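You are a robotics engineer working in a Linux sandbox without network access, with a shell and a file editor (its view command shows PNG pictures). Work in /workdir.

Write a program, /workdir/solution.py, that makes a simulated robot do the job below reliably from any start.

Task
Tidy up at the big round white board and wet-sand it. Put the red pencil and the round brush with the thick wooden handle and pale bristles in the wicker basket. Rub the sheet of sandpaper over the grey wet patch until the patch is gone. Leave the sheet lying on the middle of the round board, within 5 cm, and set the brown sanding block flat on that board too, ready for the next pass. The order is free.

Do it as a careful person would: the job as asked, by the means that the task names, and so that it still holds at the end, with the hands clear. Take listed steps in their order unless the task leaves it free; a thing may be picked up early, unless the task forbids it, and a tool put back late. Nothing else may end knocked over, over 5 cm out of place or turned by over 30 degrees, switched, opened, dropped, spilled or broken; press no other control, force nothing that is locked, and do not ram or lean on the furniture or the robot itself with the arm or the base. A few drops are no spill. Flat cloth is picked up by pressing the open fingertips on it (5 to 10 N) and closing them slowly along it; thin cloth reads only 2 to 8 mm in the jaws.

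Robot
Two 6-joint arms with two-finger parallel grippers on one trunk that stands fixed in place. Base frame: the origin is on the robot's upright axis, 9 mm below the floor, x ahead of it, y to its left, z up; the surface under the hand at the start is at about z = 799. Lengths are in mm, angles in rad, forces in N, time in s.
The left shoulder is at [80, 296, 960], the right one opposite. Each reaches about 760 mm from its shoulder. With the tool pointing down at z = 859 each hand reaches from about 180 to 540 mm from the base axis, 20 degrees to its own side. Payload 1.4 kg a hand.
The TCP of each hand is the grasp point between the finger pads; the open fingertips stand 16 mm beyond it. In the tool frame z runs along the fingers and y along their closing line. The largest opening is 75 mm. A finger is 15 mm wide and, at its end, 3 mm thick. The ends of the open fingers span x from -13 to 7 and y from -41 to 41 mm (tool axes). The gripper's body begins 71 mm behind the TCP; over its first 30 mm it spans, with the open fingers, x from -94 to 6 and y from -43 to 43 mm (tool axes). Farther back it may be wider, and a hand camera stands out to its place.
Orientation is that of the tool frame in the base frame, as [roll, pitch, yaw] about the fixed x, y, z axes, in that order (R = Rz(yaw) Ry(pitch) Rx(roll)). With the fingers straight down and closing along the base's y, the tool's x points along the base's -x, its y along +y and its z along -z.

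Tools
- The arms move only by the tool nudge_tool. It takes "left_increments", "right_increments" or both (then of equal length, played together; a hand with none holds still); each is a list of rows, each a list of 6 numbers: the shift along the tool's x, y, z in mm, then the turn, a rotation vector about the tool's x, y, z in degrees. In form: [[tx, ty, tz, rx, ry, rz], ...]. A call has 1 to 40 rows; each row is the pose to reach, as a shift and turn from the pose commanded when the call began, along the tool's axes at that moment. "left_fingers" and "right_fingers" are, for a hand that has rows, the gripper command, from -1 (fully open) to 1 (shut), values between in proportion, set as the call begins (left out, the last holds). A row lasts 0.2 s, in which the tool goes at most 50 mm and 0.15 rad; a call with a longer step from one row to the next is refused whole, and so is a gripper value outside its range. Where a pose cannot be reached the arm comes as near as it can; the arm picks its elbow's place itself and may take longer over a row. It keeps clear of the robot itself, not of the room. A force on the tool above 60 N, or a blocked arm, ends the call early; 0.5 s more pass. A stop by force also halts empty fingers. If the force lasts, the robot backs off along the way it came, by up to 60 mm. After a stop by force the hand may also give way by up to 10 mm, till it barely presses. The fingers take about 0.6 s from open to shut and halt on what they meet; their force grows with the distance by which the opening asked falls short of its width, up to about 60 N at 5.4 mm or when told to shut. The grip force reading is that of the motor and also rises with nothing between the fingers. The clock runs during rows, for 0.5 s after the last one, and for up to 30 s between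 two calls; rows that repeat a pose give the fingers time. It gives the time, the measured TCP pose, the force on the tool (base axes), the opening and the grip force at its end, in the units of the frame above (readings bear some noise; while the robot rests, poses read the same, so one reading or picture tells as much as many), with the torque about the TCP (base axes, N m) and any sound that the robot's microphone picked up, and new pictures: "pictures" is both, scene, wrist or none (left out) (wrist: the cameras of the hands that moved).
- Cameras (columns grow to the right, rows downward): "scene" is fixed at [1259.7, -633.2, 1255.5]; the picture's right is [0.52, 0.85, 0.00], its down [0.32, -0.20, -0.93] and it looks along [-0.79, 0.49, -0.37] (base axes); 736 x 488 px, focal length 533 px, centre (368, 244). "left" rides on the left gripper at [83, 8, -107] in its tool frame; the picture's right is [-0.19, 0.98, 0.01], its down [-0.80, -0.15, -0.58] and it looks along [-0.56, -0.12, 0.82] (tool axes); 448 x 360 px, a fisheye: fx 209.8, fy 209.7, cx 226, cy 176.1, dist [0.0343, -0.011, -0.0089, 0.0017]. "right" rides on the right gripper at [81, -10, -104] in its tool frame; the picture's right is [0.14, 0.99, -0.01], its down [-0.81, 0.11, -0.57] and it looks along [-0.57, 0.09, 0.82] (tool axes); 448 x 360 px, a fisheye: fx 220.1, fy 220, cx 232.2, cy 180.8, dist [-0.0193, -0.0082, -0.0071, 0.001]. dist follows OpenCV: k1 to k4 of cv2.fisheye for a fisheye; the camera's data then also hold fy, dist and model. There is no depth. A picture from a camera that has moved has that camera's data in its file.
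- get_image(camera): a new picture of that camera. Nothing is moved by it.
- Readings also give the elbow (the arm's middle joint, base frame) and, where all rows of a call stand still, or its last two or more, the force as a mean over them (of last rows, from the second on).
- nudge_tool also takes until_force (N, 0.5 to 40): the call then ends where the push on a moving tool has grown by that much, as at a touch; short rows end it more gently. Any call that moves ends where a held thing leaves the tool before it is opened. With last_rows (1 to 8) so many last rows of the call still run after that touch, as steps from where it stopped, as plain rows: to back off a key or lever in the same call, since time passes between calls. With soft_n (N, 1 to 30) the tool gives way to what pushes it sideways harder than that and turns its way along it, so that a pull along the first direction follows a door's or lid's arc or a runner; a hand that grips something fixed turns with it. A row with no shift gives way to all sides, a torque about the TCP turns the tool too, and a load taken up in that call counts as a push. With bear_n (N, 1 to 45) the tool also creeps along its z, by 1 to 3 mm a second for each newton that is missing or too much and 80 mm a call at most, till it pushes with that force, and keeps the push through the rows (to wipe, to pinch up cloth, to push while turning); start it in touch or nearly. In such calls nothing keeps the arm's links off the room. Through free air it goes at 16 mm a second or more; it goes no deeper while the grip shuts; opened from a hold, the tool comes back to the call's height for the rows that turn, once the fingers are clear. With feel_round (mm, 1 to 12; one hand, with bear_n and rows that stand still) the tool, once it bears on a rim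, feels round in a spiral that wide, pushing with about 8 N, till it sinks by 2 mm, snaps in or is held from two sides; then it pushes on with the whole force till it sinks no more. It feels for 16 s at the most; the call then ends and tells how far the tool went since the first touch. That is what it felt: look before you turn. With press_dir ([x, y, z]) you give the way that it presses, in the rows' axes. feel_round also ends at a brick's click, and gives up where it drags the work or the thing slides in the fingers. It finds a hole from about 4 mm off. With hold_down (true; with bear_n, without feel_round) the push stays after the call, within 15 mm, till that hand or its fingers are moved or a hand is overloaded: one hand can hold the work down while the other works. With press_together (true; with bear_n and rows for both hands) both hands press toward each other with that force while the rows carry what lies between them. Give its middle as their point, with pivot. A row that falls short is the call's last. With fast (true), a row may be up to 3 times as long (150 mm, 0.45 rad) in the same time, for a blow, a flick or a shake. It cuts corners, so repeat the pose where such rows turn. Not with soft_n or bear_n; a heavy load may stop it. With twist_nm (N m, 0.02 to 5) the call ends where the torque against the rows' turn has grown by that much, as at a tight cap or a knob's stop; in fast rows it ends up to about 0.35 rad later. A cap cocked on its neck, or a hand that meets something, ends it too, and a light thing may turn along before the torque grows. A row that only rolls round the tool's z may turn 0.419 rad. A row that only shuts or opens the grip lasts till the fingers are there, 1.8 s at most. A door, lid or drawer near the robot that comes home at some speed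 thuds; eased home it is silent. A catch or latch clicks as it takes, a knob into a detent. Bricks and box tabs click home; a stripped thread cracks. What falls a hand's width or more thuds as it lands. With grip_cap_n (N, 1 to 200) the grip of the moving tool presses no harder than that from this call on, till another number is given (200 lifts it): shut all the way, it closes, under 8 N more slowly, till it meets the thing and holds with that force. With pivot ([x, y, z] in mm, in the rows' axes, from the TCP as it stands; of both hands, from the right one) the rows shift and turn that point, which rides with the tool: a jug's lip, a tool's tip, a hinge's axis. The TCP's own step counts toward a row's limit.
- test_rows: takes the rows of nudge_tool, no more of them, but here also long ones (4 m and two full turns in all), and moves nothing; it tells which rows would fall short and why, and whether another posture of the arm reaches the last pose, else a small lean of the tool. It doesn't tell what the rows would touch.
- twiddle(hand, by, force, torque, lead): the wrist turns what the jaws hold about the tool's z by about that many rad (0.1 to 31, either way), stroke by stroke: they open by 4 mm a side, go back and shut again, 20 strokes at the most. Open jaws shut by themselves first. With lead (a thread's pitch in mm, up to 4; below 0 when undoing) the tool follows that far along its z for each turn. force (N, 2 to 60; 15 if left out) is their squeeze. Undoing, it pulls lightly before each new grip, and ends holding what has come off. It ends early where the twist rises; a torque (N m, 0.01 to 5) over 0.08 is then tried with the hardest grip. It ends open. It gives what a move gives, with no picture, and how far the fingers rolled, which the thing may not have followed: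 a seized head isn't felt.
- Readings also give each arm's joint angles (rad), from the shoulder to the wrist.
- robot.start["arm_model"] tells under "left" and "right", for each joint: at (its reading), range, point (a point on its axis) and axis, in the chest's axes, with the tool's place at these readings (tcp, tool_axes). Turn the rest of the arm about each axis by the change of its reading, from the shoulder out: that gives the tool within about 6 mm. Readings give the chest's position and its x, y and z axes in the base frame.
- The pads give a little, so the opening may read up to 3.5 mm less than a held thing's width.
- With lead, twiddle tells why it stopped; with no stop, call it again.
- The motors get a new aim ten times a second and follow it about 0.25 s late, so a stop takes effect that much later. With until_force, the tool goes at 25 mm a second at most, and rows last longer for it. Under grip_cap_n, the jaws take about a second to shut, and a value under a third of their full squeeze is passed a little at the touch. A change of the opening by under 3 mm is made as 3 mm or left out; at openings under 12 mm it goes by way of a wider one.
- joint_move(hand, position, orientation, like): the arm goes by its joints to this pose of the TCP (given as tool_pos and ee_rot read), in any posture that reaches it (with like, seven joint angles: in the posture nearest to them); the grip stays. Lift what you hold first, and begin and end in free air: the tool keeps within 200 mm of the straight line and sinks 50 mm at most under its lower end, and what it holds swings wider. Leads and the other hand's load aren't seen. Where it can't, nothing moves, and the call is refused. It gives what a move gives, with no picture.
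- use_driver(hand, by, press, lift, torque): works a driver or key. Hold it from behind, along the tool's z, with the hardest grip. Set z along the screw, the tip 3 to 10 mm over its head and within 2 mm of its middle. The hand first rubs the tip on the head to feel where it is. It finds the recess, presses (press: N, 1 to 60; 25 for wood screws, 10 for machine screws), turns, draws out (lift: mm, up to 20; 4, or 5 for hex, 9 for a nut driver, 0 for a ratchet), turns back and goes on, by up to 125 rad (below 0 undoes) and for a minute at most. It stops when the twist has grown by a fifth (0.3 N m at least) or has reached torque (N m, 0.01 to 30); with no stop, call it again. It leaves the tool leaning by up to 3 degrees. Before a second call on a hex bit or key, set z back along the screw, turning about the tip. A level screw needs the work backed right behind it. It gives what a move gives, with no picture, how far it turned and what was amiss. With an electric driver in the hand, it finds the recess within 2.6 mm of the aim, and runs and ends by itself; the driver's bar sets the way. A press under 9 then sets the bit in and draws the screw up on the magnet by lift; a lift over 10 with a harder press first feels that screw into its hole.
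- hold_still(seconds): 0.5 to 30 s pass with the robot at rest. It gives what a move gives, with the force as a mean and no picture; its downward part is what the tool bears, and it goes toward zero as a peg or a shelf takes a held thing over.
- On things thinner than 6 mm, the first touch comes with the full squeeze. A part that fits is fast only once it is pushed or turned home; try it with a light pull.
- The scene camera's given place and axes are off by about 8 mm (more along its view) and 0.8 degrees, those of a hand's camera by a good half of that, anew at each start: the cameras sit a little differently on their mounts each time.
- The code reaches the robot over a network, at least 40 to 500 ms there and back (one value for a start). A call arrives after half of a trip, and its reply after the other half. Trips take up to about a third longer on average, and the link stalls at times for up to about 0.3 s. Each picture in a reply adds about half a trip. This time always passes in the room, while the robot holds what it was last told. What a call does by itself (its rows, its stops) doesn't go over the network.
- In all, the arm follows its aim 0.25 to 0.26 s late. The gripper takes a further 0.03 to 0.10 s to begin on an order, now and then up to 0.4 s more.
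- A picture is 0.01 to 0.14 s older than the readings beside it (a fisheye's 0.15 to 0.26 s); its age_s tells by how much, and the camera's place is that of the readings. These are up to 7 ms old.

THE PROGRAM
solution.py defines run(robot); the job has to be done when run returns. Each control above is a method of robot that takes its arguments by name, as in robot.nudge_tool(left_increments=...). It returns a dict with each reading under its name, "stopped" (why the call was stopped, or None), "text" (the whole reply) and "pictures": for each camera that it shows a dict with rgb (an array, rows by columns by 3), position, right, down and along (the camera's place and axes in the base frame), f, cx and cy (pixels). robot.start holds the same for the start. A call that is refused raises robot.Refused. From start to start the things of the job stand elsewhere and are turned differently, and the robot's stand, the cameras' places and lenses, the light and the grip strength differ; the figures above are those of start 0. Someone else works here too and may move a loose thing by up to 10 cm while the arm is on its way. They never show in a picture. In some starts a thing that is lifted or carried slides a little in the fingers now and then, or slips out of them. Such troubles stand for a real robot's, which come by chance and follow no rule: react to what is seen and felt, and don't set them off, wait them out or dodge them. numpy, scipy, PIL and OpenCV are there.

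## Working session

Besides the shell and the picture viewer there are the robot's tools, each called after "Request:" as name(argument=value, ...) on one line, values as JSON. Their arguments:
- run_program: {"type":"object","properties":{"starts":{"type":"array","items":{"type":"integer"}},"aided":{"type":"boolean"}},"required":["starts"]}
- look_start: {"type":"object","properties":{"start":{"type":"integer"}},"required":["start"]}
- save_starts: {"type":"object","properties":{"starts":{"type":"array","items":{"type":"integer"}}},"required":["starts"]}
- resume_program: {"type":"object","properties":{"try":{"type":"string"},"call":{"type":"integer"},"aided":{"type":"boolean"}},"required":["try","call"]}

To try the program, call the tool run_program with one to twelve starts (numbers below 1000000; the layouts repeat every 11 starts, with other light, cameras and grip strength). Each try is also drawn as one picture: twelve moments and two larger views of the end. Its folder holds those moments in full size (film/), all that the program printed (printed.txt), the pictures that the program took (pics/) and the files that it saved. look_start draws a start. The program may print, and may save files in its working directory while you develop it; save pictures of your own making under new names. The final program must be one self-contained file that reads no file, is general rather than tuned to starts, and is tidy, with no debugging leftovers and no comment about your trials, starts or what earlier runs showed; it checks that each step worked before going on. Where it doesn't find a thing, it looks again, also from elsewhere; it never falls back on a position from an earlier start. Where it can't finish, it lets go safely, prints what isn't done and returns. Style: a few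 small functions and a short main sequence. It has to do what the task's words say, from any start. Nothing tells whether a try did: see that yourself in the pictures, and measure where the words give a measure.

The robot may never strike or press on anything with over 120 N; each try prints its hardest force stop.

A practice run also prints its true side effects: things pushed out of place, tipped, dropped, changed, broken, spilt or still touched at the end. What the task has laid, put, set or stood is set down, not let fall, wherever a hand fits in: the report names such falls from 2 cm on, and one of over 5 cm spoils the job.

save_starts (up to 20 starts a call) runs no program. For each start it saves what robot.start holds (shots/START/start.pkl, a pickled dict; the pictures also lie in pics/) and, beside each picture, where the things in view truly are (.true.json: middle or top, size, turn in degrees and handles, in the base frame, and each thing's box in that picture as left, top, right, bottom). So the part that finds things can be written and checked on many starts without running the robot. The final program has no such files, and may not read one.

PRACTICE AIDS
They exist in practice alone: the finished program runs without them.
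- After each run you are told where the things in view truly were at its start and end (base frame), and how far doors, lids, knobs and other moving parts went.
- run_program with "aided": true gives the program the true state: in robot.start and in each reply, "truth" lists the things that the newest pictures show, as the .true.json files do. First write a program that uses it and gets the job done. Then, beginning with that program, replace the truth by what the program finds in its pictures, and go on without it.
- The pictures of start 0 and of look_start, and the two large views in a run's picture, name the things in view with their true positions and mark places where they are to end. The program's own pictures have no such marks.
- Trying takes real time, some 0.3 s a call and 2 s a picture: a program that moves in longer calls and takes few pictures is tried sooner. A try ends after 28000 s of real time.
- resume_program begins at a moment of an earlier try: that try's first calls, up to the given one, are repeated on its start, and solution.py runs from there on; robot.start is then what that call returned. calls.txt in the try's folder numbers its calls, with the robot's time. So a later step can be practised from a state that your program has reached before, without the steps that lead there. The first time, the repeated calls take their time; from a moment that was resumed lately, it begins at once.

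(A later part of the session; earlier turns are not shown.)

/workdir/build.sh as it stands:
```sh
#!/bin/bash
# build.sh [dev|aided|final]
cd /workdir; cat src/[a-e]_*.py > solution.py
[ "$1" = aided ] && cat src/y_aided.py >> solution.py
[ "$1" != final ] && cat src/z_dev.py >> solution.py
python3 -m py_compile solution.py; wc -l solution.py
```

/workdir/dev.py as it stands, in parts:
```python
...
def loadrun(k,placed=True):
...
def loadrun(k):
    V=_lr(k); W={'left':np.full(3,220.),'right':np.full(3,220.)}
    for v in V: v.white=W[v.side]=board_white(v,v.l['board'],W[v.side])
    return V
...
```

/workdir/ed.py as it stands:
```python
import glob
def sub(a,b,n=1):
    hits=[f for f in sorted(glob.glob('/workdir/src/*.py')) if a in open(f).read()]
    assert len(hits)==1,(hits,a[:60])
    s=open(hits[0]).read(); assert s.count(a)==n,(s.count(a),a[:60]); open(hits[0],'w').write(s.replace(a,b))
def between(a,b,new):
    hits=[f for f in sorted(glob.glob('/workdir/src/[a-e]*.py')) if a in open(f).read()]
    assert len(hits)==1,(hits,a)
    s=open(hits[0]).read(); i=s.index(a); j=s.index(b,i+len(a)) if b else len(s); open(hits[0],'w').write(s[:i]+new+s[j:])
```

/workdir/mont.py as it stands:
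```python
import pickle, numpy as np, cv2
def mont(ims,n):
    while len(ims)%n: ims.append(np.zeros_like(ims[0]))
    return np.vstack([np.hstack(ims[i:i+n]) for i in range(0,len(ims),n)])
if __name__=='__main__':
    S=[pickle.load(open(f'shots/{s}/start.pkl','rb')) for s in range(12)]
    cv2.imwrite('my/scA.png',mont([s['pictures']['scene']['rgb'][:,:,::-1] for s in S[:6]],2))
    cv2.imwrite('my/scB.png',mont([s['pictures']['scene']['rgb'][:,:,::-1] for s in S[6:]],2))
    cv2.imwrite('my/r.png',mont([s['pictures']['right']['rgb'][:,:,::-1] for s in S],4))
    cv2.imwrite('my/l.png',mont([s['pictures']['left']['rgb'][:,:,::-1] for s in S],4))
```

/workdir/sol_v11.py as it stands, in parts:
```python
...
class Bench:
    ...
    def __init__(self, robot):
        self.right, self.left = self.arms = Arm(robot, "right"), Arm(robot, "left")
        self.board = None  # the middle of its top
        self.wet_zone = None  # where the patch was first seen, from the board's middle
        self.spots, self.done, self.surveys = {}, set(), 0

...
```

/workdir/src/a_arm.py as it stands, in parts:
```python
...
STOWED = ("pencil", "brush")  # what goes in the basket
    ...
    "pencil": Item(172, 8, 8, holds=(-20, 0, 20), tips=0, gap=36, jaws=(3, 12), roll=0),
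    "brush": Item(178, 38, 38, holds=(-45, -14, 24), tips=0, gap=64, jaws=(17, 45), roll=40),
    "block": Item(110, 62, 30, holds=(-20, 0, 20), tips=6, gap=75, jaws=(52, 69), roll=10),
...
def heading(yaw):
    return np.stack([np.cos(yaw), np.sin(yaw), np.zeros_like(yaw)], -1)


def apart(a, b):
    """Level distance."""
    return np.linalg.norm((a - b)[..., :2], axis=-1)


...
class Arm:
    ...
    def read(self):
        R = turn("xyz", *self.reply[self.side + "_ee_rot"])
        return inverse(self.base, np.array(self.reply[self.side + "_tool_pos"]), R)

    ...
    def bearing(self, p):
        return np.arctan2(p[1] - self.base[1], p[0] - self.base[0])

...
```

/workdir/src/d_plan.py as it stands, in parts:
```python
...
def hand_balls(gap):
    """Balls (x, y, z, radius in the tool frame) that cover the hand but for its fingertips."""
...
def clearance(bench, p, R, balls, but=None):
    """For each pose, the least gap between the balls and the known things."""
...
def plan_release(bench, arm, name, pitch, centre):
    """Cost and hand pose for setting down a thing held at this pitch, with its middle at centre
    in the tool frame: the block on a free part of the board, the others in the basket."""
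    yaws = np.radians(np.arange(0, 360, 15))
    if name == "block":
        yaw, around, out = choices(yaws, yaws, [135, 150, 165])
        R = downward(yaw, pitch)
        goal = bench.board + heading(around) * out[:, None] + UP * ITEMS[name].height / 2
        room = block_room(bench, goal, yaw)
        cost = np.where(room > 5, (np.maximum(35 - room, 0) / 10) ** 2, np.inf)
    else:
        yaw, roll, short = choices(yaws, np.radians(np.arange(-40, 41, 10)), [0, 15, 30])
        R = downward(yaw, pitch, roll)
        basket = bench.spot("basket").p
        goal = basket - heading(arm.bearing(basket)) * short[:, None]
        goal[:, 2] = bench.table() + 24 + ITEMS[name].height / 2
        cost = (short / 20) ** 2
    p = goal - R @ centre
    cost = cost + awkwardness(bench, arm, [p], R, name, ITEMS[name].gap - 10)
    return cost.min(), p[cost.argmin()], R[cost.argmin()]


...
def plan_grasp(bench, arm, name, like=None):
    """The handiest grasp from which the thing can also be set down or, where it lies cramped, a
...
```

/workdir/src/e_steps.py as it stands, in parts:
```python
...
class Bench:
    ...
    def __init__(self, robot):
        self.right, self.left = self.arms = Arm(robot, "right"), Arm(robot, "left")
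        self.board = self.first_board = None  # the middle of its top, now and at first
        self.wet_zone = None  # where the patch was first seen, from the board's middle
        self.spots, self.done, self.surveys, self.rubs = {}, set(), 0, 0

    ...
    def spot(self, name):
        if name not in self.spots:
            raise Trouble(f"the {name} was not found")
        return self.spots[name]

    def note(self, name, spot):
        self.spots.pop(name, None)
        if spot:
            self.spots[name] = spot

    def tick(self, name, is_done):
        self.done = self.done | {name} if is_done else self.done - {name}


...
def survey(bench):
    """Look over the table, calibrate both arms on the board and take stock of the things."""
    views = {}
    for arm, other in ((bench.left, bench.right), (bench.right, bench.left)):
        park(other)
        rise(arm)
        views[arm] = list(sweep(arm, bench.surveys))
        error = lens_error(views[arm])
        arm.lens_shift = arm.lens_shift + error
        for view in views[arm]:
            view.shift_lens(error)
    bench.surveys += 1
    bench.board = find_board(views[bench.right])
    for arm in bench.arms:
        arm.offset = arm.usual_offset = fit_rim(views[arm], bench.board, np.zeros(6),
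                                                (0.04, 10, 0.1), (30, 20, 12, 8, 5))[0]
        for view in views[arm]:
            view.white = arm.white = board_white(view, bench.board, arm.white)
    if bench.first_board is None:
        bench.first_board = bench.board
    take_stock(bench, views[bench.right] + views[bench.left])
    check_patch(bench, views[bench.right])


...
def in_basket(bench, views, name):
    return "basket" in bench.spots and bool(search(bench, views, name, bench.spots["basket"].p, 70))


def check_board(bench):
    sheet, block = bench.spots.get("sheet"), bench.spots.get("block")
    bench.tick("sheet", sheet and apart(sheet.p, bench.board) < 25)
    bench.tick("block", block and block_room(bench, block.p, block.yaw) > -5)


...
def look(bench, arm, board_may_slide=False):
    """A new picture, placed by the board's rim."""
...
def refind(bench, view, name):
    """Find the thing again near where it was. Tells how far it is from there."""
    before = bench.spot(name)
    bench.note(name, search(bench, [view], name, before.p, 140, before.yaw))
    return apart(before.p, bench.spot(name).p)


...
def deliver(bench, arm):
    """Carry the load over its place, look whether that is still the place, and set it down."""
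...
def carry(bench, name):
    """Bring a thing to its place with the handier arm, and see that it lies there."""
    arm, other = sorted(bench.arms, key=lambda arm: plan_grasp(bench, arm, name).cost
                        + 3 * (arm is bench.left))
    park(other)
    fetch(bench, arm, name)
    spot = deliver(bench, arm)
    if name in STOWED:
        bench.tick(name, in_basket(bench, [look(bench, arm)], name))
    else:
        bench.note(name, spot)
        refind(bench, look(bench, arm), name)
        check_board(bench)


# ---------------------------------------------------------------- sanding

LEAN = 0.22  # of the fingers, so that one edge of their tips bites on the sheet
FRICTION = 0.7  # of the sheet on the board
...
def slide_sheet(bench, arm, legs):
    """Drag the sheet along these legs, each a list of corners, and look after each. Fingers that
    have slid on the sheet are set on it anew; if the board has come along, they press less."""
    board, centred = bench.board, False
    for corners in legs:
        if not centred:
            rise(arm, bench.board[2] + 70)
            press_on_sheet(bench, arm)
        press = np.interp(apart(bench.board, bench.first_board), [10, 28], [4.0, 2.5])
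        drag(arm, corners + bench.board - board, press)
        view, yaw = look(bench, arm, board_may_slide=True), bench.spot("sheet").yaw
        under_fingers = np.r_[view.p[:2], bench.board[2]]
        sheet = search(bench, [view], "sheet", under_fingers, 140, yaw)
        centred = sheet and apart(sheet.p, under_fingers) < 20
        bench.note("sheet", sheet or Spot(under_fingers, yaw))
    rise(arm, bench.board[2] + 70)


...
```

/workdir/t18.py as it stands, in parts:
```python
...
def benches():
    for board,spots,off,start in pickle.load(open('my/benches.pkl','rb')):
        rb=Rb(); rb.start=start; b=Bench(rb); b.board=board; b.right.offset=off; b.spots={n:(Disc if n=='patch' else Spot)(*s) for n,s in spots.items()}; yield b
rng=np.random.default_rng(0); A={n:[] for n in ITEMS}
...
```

```bash
cd /workdir && python3 - <<'E'
from ed import *
sub('holds=(-45, -14, 24)','holds=(-45, -14, 28)')
sub('''        self.board = self.first_board = None  # the middle of its top, now and at first
''','''        self.board = None  # the middle of its top
        self.first = {}  # where the board and the basket stood at first
''')
sub('''    if bench.first_board is None:
        bench.first_board = bench.board
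''','''    bench.first.setdefault("board", bench.board)
''')
sub('apart(bench.board, bench.first_board)','apart(bench.board, bench.first["board"])')
sub('''            self.spots[name] = spot
''','''            self.spots[name] = spot
            self.first.setdefault(name, spot.p)
''')
sub('where the board and the basket stood at first','where each thing was first seen')
sub('''        goal = basket - heading(arm.bearing(basket)) * short[:, None]
''','''        back = np.clip(bench.first["basket"] - basket, -8, 8)  # a load nudges the light basket
        goal = basket + back - heading(arm.bearing(basket)) * short[:, None]
''')
between('''    spot = deliver(bench, arm)
''','''

# ---------------------------------------------------------------- sanding''','''    spot, view = deliver(bench, arm), look(bench, arm)
    if name in STOWED:
        refind(bench, view, "basket")
        bench.tick(name, in_basket(bench, [view], name))
    else:
        bench.note(name, spot)
        refind(bench, view, name)
        check_board(bench)
''')
E
sed -i "s/; yield b$/; b.first={n:s.p for n,s in b.spots.items()}; yield b/" t18.py; cat > t39.py <<'E'
s=open('t18.py').read(); exec(s[:s.index('rng=')])
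for i,b in enumerate(benches()):
    b.spots.pop('pencil'); row=''
    for a in b.arms:
        g=plan_grasp(b,a,'brush'); s=b.spots['brush']; B=hand_balls(g.item.gap)
        c=np.array([[clearance(b,g.p+g.way*h,g.R,B[j:j+1],but='brush') for j in range(len(B))] for h in (0,10,20,30,45,60,80,110)])
        row+=' | %s cost %5.1f room %3.0f ball %2d h%d (by path %3.0f) roll %2.0f pitch %3.0f slide %3.0f %s'%(a.side[0],g.cost,c.min(),c.min(0).argmin()%11 if c.min(0).argmin()<22 else c.min(0).argmin(),c.min(1).argmin(),c[[0,4,7]].min(),np.degrees(np.arctan(apart(g.way,0))),np.degrees(g.pitch),(g.p-s.p)@heading(s.yaw),'draw' if g.draw is not None else '    ')
    print('%2d'%i,row)
E
python3 t39.py
```

```text
 0  | r cost  10.8 room   7 ball  6 h1 (by path   7) roll 10 pitch  35 slide  28      | l cost  12.3 room   2 ball 22 h0 (by path   2) roll 25 pitch   0 slide  28     
 1  | r cost   1.0 room  15 ball 22 h0 (by path  15) roll  0 pitch  10 slide -14      | l cost   inf room  -7 ball  4 h0 (by path  -7) roll 40 pitch -20 slide -43     
 2  | r cost   8.7 room   9 ball  7 h2 (by path   9) roll 30 pitch  20 slide -16      | l cost   5.5 room   9 ball  0 h0 (by path   9) roll 30 pitch  15 slide -13     
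 3  | r cost   2.3 room  17 ball  4 h0 (by path  17) roll 10 pitch   5 slide  28      | l cost   8.0 room   4 ball 22 h1 (by path   4) roll 20 pitch  20 slide  27     
 4  | r cost   2.6 room  15 ball  0 h0 (by path  15) roll 20 pitch  10 slide -14      | l cost   3.3 room   9 ball  4 h0 (by path   9) roll 20 pitch   0 slide -14     
 5  | r cost  10.3 room  11 ball  7 h0 (by path  11) roll 10 pitch  30 slide -45      | l cost  71.0 room -21 ball  8 h1 (by path -10) roll 35 pitch  20 slide -12     
 6  | r cost   8.2 room   9 ball  7 h2 (by path  12) roll 25 pitch  15 slide -46      | l cost   8.1 room   5 ball  4 h0 (by path   5) roll 25 pitch  -5 slide  28     
 7  | r cost   3.5 room  15 ball  0 h0 (by path  15) roll 20 pitch  10 slide  28      | l cost   1.6 room  17 ball  0 h0 (by path  17) roll 15 pitch  10 slide -14     
 8  | r cost   0.5 room  20 ball  4 h0 (by path  20) roll  0 pitch   5 slide -14      | l cost   inf room -12 ball 25 h0 (by path -12) roll 40 pitch -20 slide -43     
 9  | r cost  13.2 room   9 ball 22 h0 (by path   9) roll 20 pitch  35 slide -47      | l cost   2.8 room  10 ball  2 h4 (by path  10) roll 20 pitch   5 slide -14     
10  | r cost   5.0 room  16 ball  7 h1 (by path  17) roll 10 pitch  10 slide -45      | l cost   7.1 room   8 ball 22 h1 (by path   9) roll 20 pitch  20 slide -13     
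```

```bash
cd /workdir && bash build.sh dev; cat > t40.py <<'E'
exec(open('dev.py').read())
for d in sorted(sum([glob.glob('runs/%03d_start*'%int(a)) for a in sys.argv[1:]],[])):
    k=d[5:8]+'_'+d.split('start')[1]; V=loadrun(k); s=k
    for u,v in zip(V[6:],V[7:]):
        for n,t in v.l['TR'].items():
            if n in u.l['TR'] and 'centre' in t and n not in ('pencil','round wax brush','sanding block','220-grit sandpaper'):
                e=np.array(t['centre'])-u.l['TR'][n]['centre']
                if abs(e).max()>1.5: s+=' | %s %s %s'%(n.split()[-1],e[:2].astype(int),('pencil' if 'brush' in v.l['spots'] else 'brush' if 'block' in v.l['spots'] else 'block')+{'deliver':'-pick','carry':'-release'}.get(v.tag.split('/')[-2],v.tag[-25:])+v.side[0])
    print(s)
E
```

```text
1202 solution.py
```

Request:
run_program(starts=[121,120,117,126,127,123,132], aided=true)

```text
start 121: the program ran to its end; ended at 355 s after 178 calls; force stops 0; side effects: none; picture: runs/027_start121/film.png
truly, at the start (base frame, mm): pencil middle [544.0, -111.0, 828.0], turned 9.0 degrees; wicker basket middle [392.0, 159.0, 845.0], turned 98.0 degrees; round wax brush middle [556.0, 47.0, 818.0], turned -92.0 degrees; 220-grit sandpaper middle [426.0, -341.0, 825.0], its own corners [[494.0, -402.0, 824.0], [472.0, -263.0, 824.0], [358.0, -281.0, 824.0], [380.0, -420.0, 824.0]], 100% lying open; round board middle [535.0, -298.0, 811.0], turned 95.0 degrees; sanding block middle [352.0, -46.0, 814.0], turned -160.0 degrees; wood primer tin lid middle [449.0, 380.0, 899.0], turned 53.0 degrees; wood primer tin middle [449.0, 380.0, 848.0], turned 53.0 degrees; wax tin middle [385.0, 408.0, 931.0], turned 87.0 degrees; wax tin lid middle [385.0,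 408.0, 964.0], turned 87.0 degrees; top coat tin middle [360.0, 442.0, 848.0], turned 75.0 degrees; spray bottle middle [661.0, 190.0, 875.0], turned 95.0 degrees; teal paint jar lid middle [518.0, 478.0, 855.0], turned 108.0 degrees; dryer heat switch middle [466.0, -576.0, 819.0], slid to 14.0 (shut 0.0, open 14.0); spray head middle [670.0, 191.0, 962.0], turned 95.0 degrees; teal paint jar middle [518.0, 478.0, 829.0], turned 108.0 degrees
truly, at the end (base frame, mm): pencil middle [379.0, 155.0, 827.0], turned -10.0 degrees; wicker basket middle [387.0, 159.0, 845.0], turned 96.0 degrees; round wax brush middle [392.0, 171.0, 848.0], turned -88.0 degrees; 220-grit sandpaper middle [528.0, -295.0, 824.0], its own corners [[618.0, -292.0, 824.0], [507.0, -207.0, 824.0], [437.0, -299.0, 824.0], [548.0, -384.0, 824.0]], 100% lying open; round board middle [535.0, -298.0, 811.0], turned 95.0 degrees; sanding block middle [577.0, -442.0, 839.0], turned -166.0 degrees; wax tin lid middle [385.0, 408.0, 964.0], turned 87.0 degrees; wax tin middle [385.0, 408.0, 931.0], turned 87.0 degrees; top coat tin lid middle [360.0, 442.0, 899.0], turned 75.0 degrees; dark wax jar lid middle [351.0, 544.0, 874.0], turned -104.0 degrees; wood primer tin lid middle [449.0, 380.0, 899.0], turned 53.0 degrees; top coat tin middle [360.0, 442.0, 848.0], turned 75.0 degrees; dark wax jar middle [351.0, 544.0, 839.0], turned -104.0 degrees; wood primer tin middle [449.0, 380.0, 848.0], turned 53.0 degrees; teal paint jar lid middle [518.0, 478.0, 855.0], turned 108.0 degrees; teal paint jar middle [518.0, 478.0, 829.0], turned 108.0 degrees
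truly, parts that move: dryer heat switch slides from 0 (shut) to 14 (open) mm: 14 at the start, 14 to 14 on the way, 14 at the end; spray trigger turns from 0 (shut) to 18 (open) degrees: -0 at the start, -0 to -0 on the way, -0 at the end; dryer speed switch slides from 0 (shut) to 14 (open) mm: 0 at the start, 0 to 0 on the way, 0 at the end
Done: put the pencil in the basket
Done: put the round brush in the basket
Done: sand the wet patch away
Done: leave the sheet on the middle of the board
Done: set the sanding block on the board

start 120: the program ran to its end; ended at 382 s after 208 calls; force stops 0; side effects: none; picture: runs/027_start120/film.png
truly, at the start (base frame, mm): pencil middle [445.0, -217.0, 810.0], turned 4.0 degrees; wicker basket middle [382.0, 117.0, 826.0], turned 6.0 degrees; round wax brush middle [532.0, -43.0, 799.0], turned 78.0 degrees; 220-grit sandpaper middle [318.0, -390.0, 806.0], its own corners [[374.0, -462.0, 806.0], [377.0, -322.0, 806.0], [262.0, -319.0, 806.0], [259.0, -459.0, 806.0]], 100% lying open; round board middle [433.0, -367.0, 793.0], turned 84.0 degrees; sanding block middle [297.0, -97.0, 796.0], turned 168.0 degrees; wood primer tin lid middle [471.0, 315.0, 881.0], turned 42.0 degrees; wax tin middle [414.0, 354.0, 913.0], turned 76.0 degrees; wood primer tin middle [471.0, 315.0, 830.0], turned 42.0 degrees; wax tin lid middle [414.0, 354.0, 945.0], turned 76.0 degrees; top coat tin lid middle [395.0, 392.0, 881.0], turned 64.0 degrees; top coat tin middle [395.0, 392.0, 830.0], turned 64.0 degrees; teal paint jar lid middle [549.0, 364.0, 837.0], turned 61.0 degrees; teal paint jar middle [549.0, 364.0, 811.0], turned 61.0 degrees; dark wax jar lid middle [442.0, 483.0, 852.0], turned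 -109.0 degrees; spray bottle middle [646.0, 90.0, 857.0], turned 84.0 degrees
truly, at the end (base frame, mm): pencil middle [380.0, 96.0, 806.0], turned 143.0 degrees; wicker basket middle [381.0, 115.0, 826.0], turned 4.0 degrees; round wax brush middle [370.0, 116.0, 817.0], turned 0.0 degrees; 220-grit sandpaper middle [423.0, -359.0, 806.0], its own corners [[513.0, -373.0, 806.0], [420.0, -268.0, 806.0], [334.0, -345.0, 806.0], [427.0, -449.0, 806.0]], 100% lying open; round board middle [433.0, -367.0, 793.0], turned 84.0 degrees; sanding block middle [436.0, -516.0, 821.0], turned 179.0 degrees; wax tin lid middle [414.0, 354.0, 945.0], turned 76.0 degrees; top coat tin lid middle [395.0, 392.0, 881.0], turned 64.0 degrees; wax tin middle [414.0, 354.0, 913.0], turned 76.0 degrees; top coat tin middle [395.0, 392.0, 830.0], turned 64.0 degrees; dark wax jar lid middle [442.0, 483.0, 852.0], turned -109.0 degrees; wood primer tin lid middle [471.0, 315.0, 881.0], turned 42.0 degrees; dark wax jar middle [442.0, 483.0, 819.0], turned -109.0 degrees; wood primer tin middle [471.0, 315.0, 830.0], turned 42.0 degrees; teal paint jar lid middle [549.0, 364.0, 837.0], turned 61.0 degrees; white paint jar lid middle [618.0, 651.0, 868.0], turned 81.0 degrees
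truly, parts that move: dryer heat switch slides from 0 (shut) to 14 (open) mm: 14 at the start, 14 to 14 on the way, 14 at the end; dryer speed switch slides from 0 (shut) to 14 (open) mm: 0 at the start, 0 to 0 on the way, 0 at the end; spray trigger turns from 0 (shut) to 18 (open) degrees: -0 at the start, -0 to -0 on the way, -0 at the end
Looking again: the sheet was not found
Done: put the pencil in the basket
Done: put the round brush in the basket
Done: sand the wet patch away
Done: leave the sheet on the middle of the board
Done: set the sanding block on the board

start 117: the program ran to its end; ended at 286 s after 175 calls; force stops 0; side effects: none; picture: runs/027_start117/film.png
truly, at the start (base frame, mm): pencil middle [504.0, -128.0, 825.0], turned 24.0 degrees; wicker basket middle [348.0, 150.0, 842.0], turned -12.0 degrees; round wax brush middle [572.0, 26.0, 815.0], turned -97.0 degrees; 220-grit sandpaper middle [387.0, -343.0, 822.0], its own corners [[452.0, -407.0, 822.0], [437.0, -268.0, 822.0], [323.0, -280.0, 822.0], [337.0, -419.0, 822.0]], 100% lying open; round board middle [499.0, -306.0, 809.0], turned 92.0 degrees; sanding block middle [329.0, -52.0, 812.0], turned -173.0 degrees; wood primer tin lid middle [450.0, 376.0, 897.0], turned 50.0 degrees; wood primer tin middle [450.0, 376.0, 846.0], turned 50.0 degrees; wax tin middle [388.0, 408.0, 929.0], turned 84.0 degrees; wax tin lid middle [388.0, 408.0, 961.0], turned 84.0 degrees; spray bottle middle [651.0, 175.0, 873.0], turned 92.0 degrees; top coat tin middle [365.0, 443.0, 846.0], turned 72.0 degrees; teal paint jar lid middle [530.0, 509.0, 853.0], turned 81.0 degrees; spray head middle [660.0, 175.0, 960.0], turned 92.0 degrees; teal paint jar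 middle [530.0, 509.0, 827.0], turned 81.0 degrees; spray trigger middle [686.0, 176.0, 940.0], turned to -0.0 degrees (shut 0.0, open 18.0)
truly, at the end (base frame, mm): pencil middle [360.0, 141.0, 824.0], turned -34.0 degrees; wicker basket middle [361.0, 140.0, 842.0], turned -8.0 degrees; round wax brush middle [352.0, 150.0, 839.0], turned 31.0 degrees; 220-grit sandpaper middle [483.0, -304.0, 822.0], its own corners [[571.0, -324.0, 822.0], [486.0, -213.0, 822.0], [395.0, -283.0, 822.0], [480.0, -394.0, 822.0]], 100% lying open; round board middle [499.0, -306.0, 809.0], turned 92.0 degrees; sanding block middle [573.0, -437.0, 837.0], turned -150.0 degrees; wax tin lid middle [388.0, 408.0, 961.0], turned 84.0 degrees; wax tin middle [388.0, 408.0, 929.0], turned 84.0 degrees; top coat tin lid middle [365.0, 443.0, 897.0], turned 72.0 degrees; dark wax jar lid middle [354.0, 536.0, 864.0], turned -126.0 degrees; wood primer tin lid middle [450.0, 376.0, 897.0], turned 50.0 degrees; top coat tin middle [365.0, 443.0, 846.0], turned 72.0 degrees; dark wax jar middle [354.0, 536.0, 832.0], turned -126.0 degrees; wood primer tin middle [450.0, 376.0, 846.0], turned 50.0 degrees; teal paint jar lid middle [530.0, 509.0, 853.0], turned 81.0 degrees; white paint jar lid middle [514.0, 740.0, 884.0], turned 151.0 degrees
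truly, parts that move: spray trigger turns from 0 (shut) to 18 (open) degrees: -0 at the start, -0 to -0 on the way, -0 at the end; dryer heat switch slides from 0 (shut) to 14 (open) mm: 14 at the start, 14 to 14 on the way, 14 at the end; dryer speed switch slides from 0 (shut) to 14 (open) mm: 0 at the start, 0 to 0 on the way, 0 at the end
Done: put the pencil in the basket
Done: put the round brush in the basket
Done: sand the wet patch away
Done: leave the sheet on the middle of the board
Done: set the sanding block on the board

start 126: the program ran to its end; ended at 275 s after 168 calls; force stops 0; side effects: none; picture: runs/027_start126/film.png
truly, at the start (base frame, mm): pencil middle [522.0, -239.0, 828.0], turned -146.0 degrees; wicker basket middle [427.0, 73.0, 845.0], turned 96.0 degrees; round wax brush middle [609.0, -40.0, 818.0], turned 79.0 degrees; 220-grit sandpaper middle [381.0, -415.0, 825.0], its own corners [[439.0, -484.0, 825.0], [439.0, -344.0, 825.0], [324.0, -345.0, 825.0], [324.0, -485.0, 825.0]], 100% lying open; round board middle [496.0, -388.0, 812.0], turned 86.0 degrees; sanding block middle [350.0, -110.0, 814.0], turned 166.0 degrees; top coat tin middle [435.0, 370.0, 849.0], turned 66.0 degrees; wax tin middle [455.0, 333.0, 931.0], turned 78.0 degrees; wax tin lid middle [455.0, 333.0, 964.0], turned 78.0 degrees; wood primer tin middle [514.0, 295.0, 849.0], turned 44.0 degrees; dark wax jar lid middle [495.0, 476.0, 864.0], turned -91.0 degrees; dark wax jar middle [495.0, 476.0, 834.0], turned -91.0 degrees; teal paint jar lid middle [602.0, 407.0, 856.0], turned 103.0 degrees; teal paint jar middle [602.0, 407.0, 830.0], turned 103.0 degrees; portion cup lid middle [715.0, -66.0, 832.0], turned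 86.0 degrees; portion cup middle [715.0, -66.0, 815.0], turned 86.0 degrees
truly, at the end (base frame, mm): pencil middle [429.0, 75.0, 827.0], turned -60.0 degrees; wicker basket middle [428.0, 76.0, 845.0], turned 94.0 degrees; round wax brush middle [433.0, 64.0, 849.0], turned 121.0 degrees; 220-grit sandpaper middle [478.0, -384.0, 825.0], its own corners [[561.0, -420.0, 825.0], [498.0, -295.0, 825.0], [395.0, -347.0, 825.0], [458.0, -472.0, 825.0]], 100% lying open; round board middle [496.0, -388.0, 812.0], turned 86.0 degrees; sanding block middle [537.0, -535.0, 839.0], turned -165.0 degrees; wax tin lid middle [455.0, 333.0, 964.0], turned 78.0 degrees; top coat tin lid middle [435.0, 370.0, 899.0], turned 66.0 degrees; wax tin middle [455.0, 333.0, 931.0], turned 78.0 degrees; top coat tin middle [435.0, 370.0, 849.0], turned 66.0 degrees; dark wax jar lid middle [495.0, 476.0, 864.0], turned -91.0 degrees; wood primer tin lid middle [514.0, 295.0, 899.0], turned 44.0 degrees; dark wax jar middle [495.0, 476.0, 834.0], turned -91.0 degrees; wood primer tin middle [514.0, 295.0, 849.0], turned 44.0 degrees; teal paint jar lid middle [602.0, 407.0, 856.0], turned 103.0 degrees; teal paint jar middle [602.0, 407.0, 830.0], turned 103.0 degrees
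truly, parts that move: spray trigger turns from 0 (shut) to 18 (open) degrees: -0 at the start, -0 to -0 on the way, -0 at the end; dryer heat switch slides from 0 (shut) to 14 (open) mm: 14 at the start, 14 to 14 on the way, 14 at the end; dryer speed switch slides from 0 (shut) to 14 (open) mm: 0 at the start, 0 to 0 on the way, 0 at the end
Done: put the pencil in the basket
Done: put the round brush in the basket
Done: sand the wet patch away
Done: leave the sheet on the middle of the board
Done: set the sanding block on the board

start 127: the program ran to its end; ended at 295 s after 168 calls; force stops 0; side effects: none; picture: runs/027_start127/film.png
truly, at the start (base frame, mm): pencil middle [514.0, -154.0, 819.0], turned 26.0 degrees; wicker basket middle [392.0, 181.0, 835.0], turned 89.0 degrees; round wax brush middle [581.0, 44.0, 808.0], turned 103.0 degrees; 220-grit sandpaper middle [402.0, -355.0, 815.0], its own corners [[465.0, -420.0, 815.0], [453.0, -280.0, 815.0], [338.0, -290.0, 815.0], [350.0, -429.0, 815.0]], 100% lying open; round board middle [513.0, -319.0, 802.0], turned 91.0 degrees; sanding block middle [305.0, -33.0, 805.0], turned 21.0 degrees; wood primer tin lid middle [478.0, 363.0, 890.0], turned 49.0 degrees; wood primer tin middle [478.0, 363.0, 839.0], turned 49.0 degrees; wax tin middle [416.0, 396.0, 922.0], turned 83.0 degrees; wax tin lid middle [416.0, 396.0, 954.0], turned 83.0 degrees; top coat tin lid middle [394.0, 432.0, 890.0], turned 71.0 degrees; top coat tin middle [394.0, 432.0, 839.0], turned 71.0 degrees; spray bottle middle [675.0, 158.0, 866.0], turned 91.0 degrees; dryer heat switch middle [424.0, -592.0, 809.0], slid to 14.0 (shut 0.0, open 14.0); dark wax jar lid middle [431.0, 525.0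, 862.0], turned -136.0 degrees; spray head middle [684.0, 158.0, 953.0], turned 91.0 degrees
truly, at the end (base frame, mm): pencil middle [389.0, 184.0, 817.0], turned 140.0 degrees; wicker basket middle [392.0, 181.0, 835.0], turned 89.0 degrees; round wax brush middle [400.0, 180.0, 831.0], turned 88.0 degrees; 220-grit sandpaper middle [504.0, -315.0, 815.0], its own corners [[595.0, -307.0, 815.0], [480.0, -228.0, 815.0], [414.0, -322.0, 815.0], [529.0, -402.0, 815.0]], 100% lying open; round board middle [513.0, -319.0, 802.0], turned 91.0 degrees; sanding block middle [551.0, -462.0, 830.0], turned 14.0 degrees; wax tin lid middle [416.0, 396.0, 954.0], turned 83.0 degrees; wax tin middle [416.0, 396.0, 922.0], turned 83.0 degrees; top coat tin lid middle [394.0, 432.0, 890.0], turned 71.0 degrees; top coat tin middle [394.0, 432.0, 839.0], turned 71.0 degrees; dark wax jar lid middle [431.0, 525.0, 862.0], turned -136.0 degrees; wood primer tin lid middle [478.0, 363.0, 890.0], turned 49.0 degrees; dark wax jar middle [431.0, 525.0, 828.0], turned -136.0 degrees; wood primer tin middle [478.0, 363.0, 839.0], turned 49.0 degrees; teal paint jar lid middle [549.0, 498.0, 846.0], turned 140.0 degrees; teal paint jar middle [549.0, 498.0, 820.0], turned 140.0 degrees
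truly, parts that move: dryer heat switch slides from 0 (shut) to 14 (open) mm: 14 at the start, 14 to 14 on the way, 14 at the end; spray trigger turns from 0 (shut) to 18 (open) degrees: -0 at the start, -0 to -0 on the way, -0 at the end; dryer speed switch slides from 0 (shut) to 14 (open) mm: 0 at the start, 0 to 0 on the way, 0 at the end
Done: put the pencil in the basket
Done: put the round brush in the basket
Done: sand the wet patch away
Done: leave the sheet on the middle of the board
Done: set the sanding block on the board

start 123: the program ran to its end; ended at 291 s after 175 calls; force stops 0; side effects: none; picture: runs/027_start123/film.png
truly, at the start (base frame, mm): pencil middle [537.0, -139.0, 824.0], turned -161.0 degrees; wicker basket middle [406.0, 170.0, 841.0], turned 103.0 degrees; round wax brush middle [604.0, 22.0, 814.0], turned 84.0 degrees; 220-grit sandpaper middle [433.0, -354.0, 821.0], its own corners [[500.0, -416.0, 820.0], [481.0, -277.0, 820.0], [367.0, -292.0, 820.0], [386.0, -431.0, 820.0]], 100% lying open; round board middle [543.0, -313.0, 807.0], turned 94.0 degrees; sanding block middle [366.0, -49.0, 810.0], turned 177.0 degrees; wood primer tin lid middle [473.0, 367.0, 895.0], turned 52.0 degrees; wood primer tin middle [473.0, 367.0, 844.0], turned 52.0 degrees; wax tin middle [410.0, 397.0, 927.0], turned 86.0 degrees; wax tin lid middle [410.0, 397.0, 960.0], turned 86.0 degrees; top coat tin lid middle [386.0, 431.0, 895.0], turned 74.0 degrees; top coat tin middle [386.0, 431.0, 844.0], turned 74.0 degrees; teal paint jar lid middle [540.0, 461.0, 851.0], turned 130.0 degrees; teal paint jar middle [540.0, 461.0, 825.0], turned 130.0 degrees; spray bottle middle [681.0, 173.0, 871.0], turned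 94.0 degrees; dryer heat switch middle [468.0, -589.0, 815.0], slid to 14.0 (shut 0.0, open 14.0)
truly, at the end (base frame, mm): pencil middle [401.0, 167.0, 824.0], turned 133.0 degrees; wicker basket middle [406.0, 170.0, 841.0], turned 103.0 degrees; round wax brush middle [399.0, 173.0, 838.0], turned 62.0 degrees; 220-grit sandpaper middle [541.0, -306.0, 820.0], its own corners [[632.0, -302.0, 820.0], [520.0, -218.0, 820.0], [451.0, -310.0, 820.0], [562.0, -394.0, 820.0]], 100% lying open; round board middle [544.0, -313.0, 807.0], turned 94.0 degrees; sanding block middle [441.0, -416.0, 835.0], turned 134.0 degrees; wax tin lid middle [410.0, 397.0, 960.0], turned 86.0 degrees; wax tin middle [410.0, 397.0, 927.0], turned 86.0 degrees; top coat tin lid middle [386.0, 431.0, 895.0], turned 74.0 degrees; top coat tin middle [386.0, 431.0, 844.0], turned 74.0 degrees; wood primer tin lid middle [473.0, 367.0, 895.0], turned 52.0 degrees; dark wax jar lid middle [471.0, 534.0, 863.0], turned -96.0 degrees; wood primer tin middle [473.0, 367.0, 844.0], turned 52.0 degrees; dark wax jar middle [471.0, 534.0, 831.0], turned -96.0 degrees; teal paint jar lid middle [540.0, 461.0, 851.0], turned 130.0 degrees; teal paint jar middle [540.0, 461.0, 825.0], turned 130.0 degrees
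truly, parts that move: dryer heat switch slides from 0 (shut) to 14 (open) mm: 14 at the start, 14 to 14 on the way, 14 at the end; spray trigger turns from 0 (shut) to 18 (open) degrees: -0 at the start, -0 to -0 on the way, -0 at the end; dryer speed switch slides from 0 (shut) to 14 (open) mm: 0 at the start, 0 to 0 on the way, 0 at the end
Done: put the pencil in the basket
Done: put the round brush in the basket
Done: sand the wet patch away
Done: leave the sheet on the middle of the board
Done: set the sanding block on the board

start 132: the program ran to its end; ended at 314 s after 194 calls; force stops 0; side effects: none; picture: runs/027_start132/film.png
truly, at the start (base frame, mm): pencil middle [544.0, -111.0, 828.0], turned 9.0 degrees; wicker basket middle [392.0, 159.0, 845.0], turned 98.0 degrees; round wax brush middle [556.0, 47.0, 818.0], turned -92.0 degrees; 220-grit sandpaper middle [426.0, -341.0, 825.0], its own corners [[494.0, -402.0, 824.0], [472.0, -263.0, 824.0], [358.0, -281.0, 824.0], [380.0, -420.0, 824.0]], 100% lying open; round board middle [535.0, -298.0, 811.0], turned 95.0 degrees; sanding block middle [352.0, -46.0, 814.0], turned -160.0 degrees; wood primer tin lid middle [449.0, 380.0, 899.0], turned 53.0 degrees; wood primer tin middle [449.0, 380.0, 848.0], turned 53.0 degrees; wax tin middle [385.0, 408.0, 931.0], turned 87.0 degrees; wax tin lid middle [385.0, 408.0, 964.0], turned 87.0 degrees; top coat tin lid middle [360.0, 442.0, 899.0], turned 75.0 degrees; top coat tin middle [360.0, 442.0, 848.0], turned 75.0 degrees; spray bottle middle [661.0, 190.0, 875.0], turned 95.0 degrees; teal paint jar lid middle [518.0, 478.0, 855.0], turned 108.0 degrees; spray head middle [670.0, 191.0, 962.0], turned 95.0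 degrees; dryer heat switch middle [466.0, -576.0, 819.0], slid to 14.0 (shut 0.0, open 14.0)
truly, at the end (base frame, mm): pencil middle [370.0, 148.0, 829.0], turned -13.0 degrees; wicker basket middle [379.0, 158.0, 845.0], turned 97.0 degrees; round wax brush middle [386.0, 171.0, 840.0], turned -33.0 degrees; 220-grit sandpaper middle [527.0, -292.0, 824.0], its own corners [[616.0, -306.0, 824.0], [523.0, -201.0, 824.0], [437.0, -278.0, 824.0], [530.0, -383.0, 824.0]], 100% lying open; round board middle [535.0, -298.0, 811.0], turned 95.0 degrees; sanding block middle [531.0, -447.0, 839.0], turned 179.0 degrees; wax tin lid middle [385.0, 408.0, 964.0], turned 87.0 degrees; wax tin middle [385.0, 408.0, 931.0], turned 87.0 degrees; top coat tin lid middle [360.0, 442.0, 899.0], turned 75.0 degrees; dark wax jar lid middle [351.0, 544.0, 874.0], turned -104.0 degrees; wood primer tin lid middle [449.0, 380.0, 899.0], turned 53.0 degrees; top coat tin middle [360.0, 442.0, 848.0], turned 75.0 degrees; dark wax jar middle [351.0, 544.0, 839.0], turned -104.0 degrees; wood primer tin middle [449.0, 380.0, 848.0], turned 53.0 degrees; teal paint jar lid middle [518.0, 478.0, 855.0], turned 108.0 degrees; spray head middle [670.0, 191.0, 962.0], turned 95.0 degrees
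truly, parts that move: dryer heat switch slides from 0 (shut) to 14 (open) mm: 14 at the start, 14 to 14 on the way, 14 at the end; spray trigger turns from 0 (shut) to 18 (open) degrees: -0 at the start, -0 to -0 on the way, -0 at the end; dryer speed switch slides from 0 (shut) to 14 (open) mm: 0 at the start, 0 to 0 on the way, 0 at the end
Done: put the pencil in the basket
Done: put the round brush in the basket
Done: sand the wet patch away
Done: leave the sheet on the middle of the board
Done: set the sanding block on the board
```

```bash
cd /workdir && ls && cat build.sh && wc -l src/*.py && ls -d */027* 2>/dev/null
```

```text
__pycache__
build.sh
cam.py
dev.py
dump.py
ed.py
exp_drag.py
fin.py
kin.py
lib0.py
lib1.py
mont.py
my
ov.py
pics
reg.py
runs
shots
show.py
sol_v11.py
sol_v18.py
sol_v20.py
sol_v21.py
solution.py
src
src_v18b
start0
t1.py
t10.py
t11.py
t12.py
t13.py
t14.py
t15.py
t16.py
t17.py
t18.py
t19.py
t2.py
t20.py
t21.py
t22.py
t23.py
t24.py
t25.py
t26.py
t27.py
t28.py
t29.py
t3.py
t30.py
t31.py
t32.py
t33.py
t34.py
t35.py
t36.py
t37.py
t38.py
t39.py
t4.py
t40.py
t5.py
t6.py
t7.py
t8.py
t9.py
y_aided_old.py
#!/bin/bash
# build.sh [dev|aided|final]
cd /workdir; cat src/[a-e]_*.py > solution.py
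[ "$1" = aided ] && cat src/y_aided.py >> solution.py
[ "$1" != final ] && cat src/z_dev.py >> solution.py
python3 -m py_compile solution.py; wc -l solution.py
  203 src/a_arm.py
  167 src/b_view.py
  173 src/c_find.py
  178 src/d_plan.py
  421 src/e_steps.py
   60 src/z_dev.py
 1202 total
runs/027_start117
runs/027_start120
runs/027_start121
runs/027_start123
runs/027_start126
runs/027_start127
runs/027_start132
```

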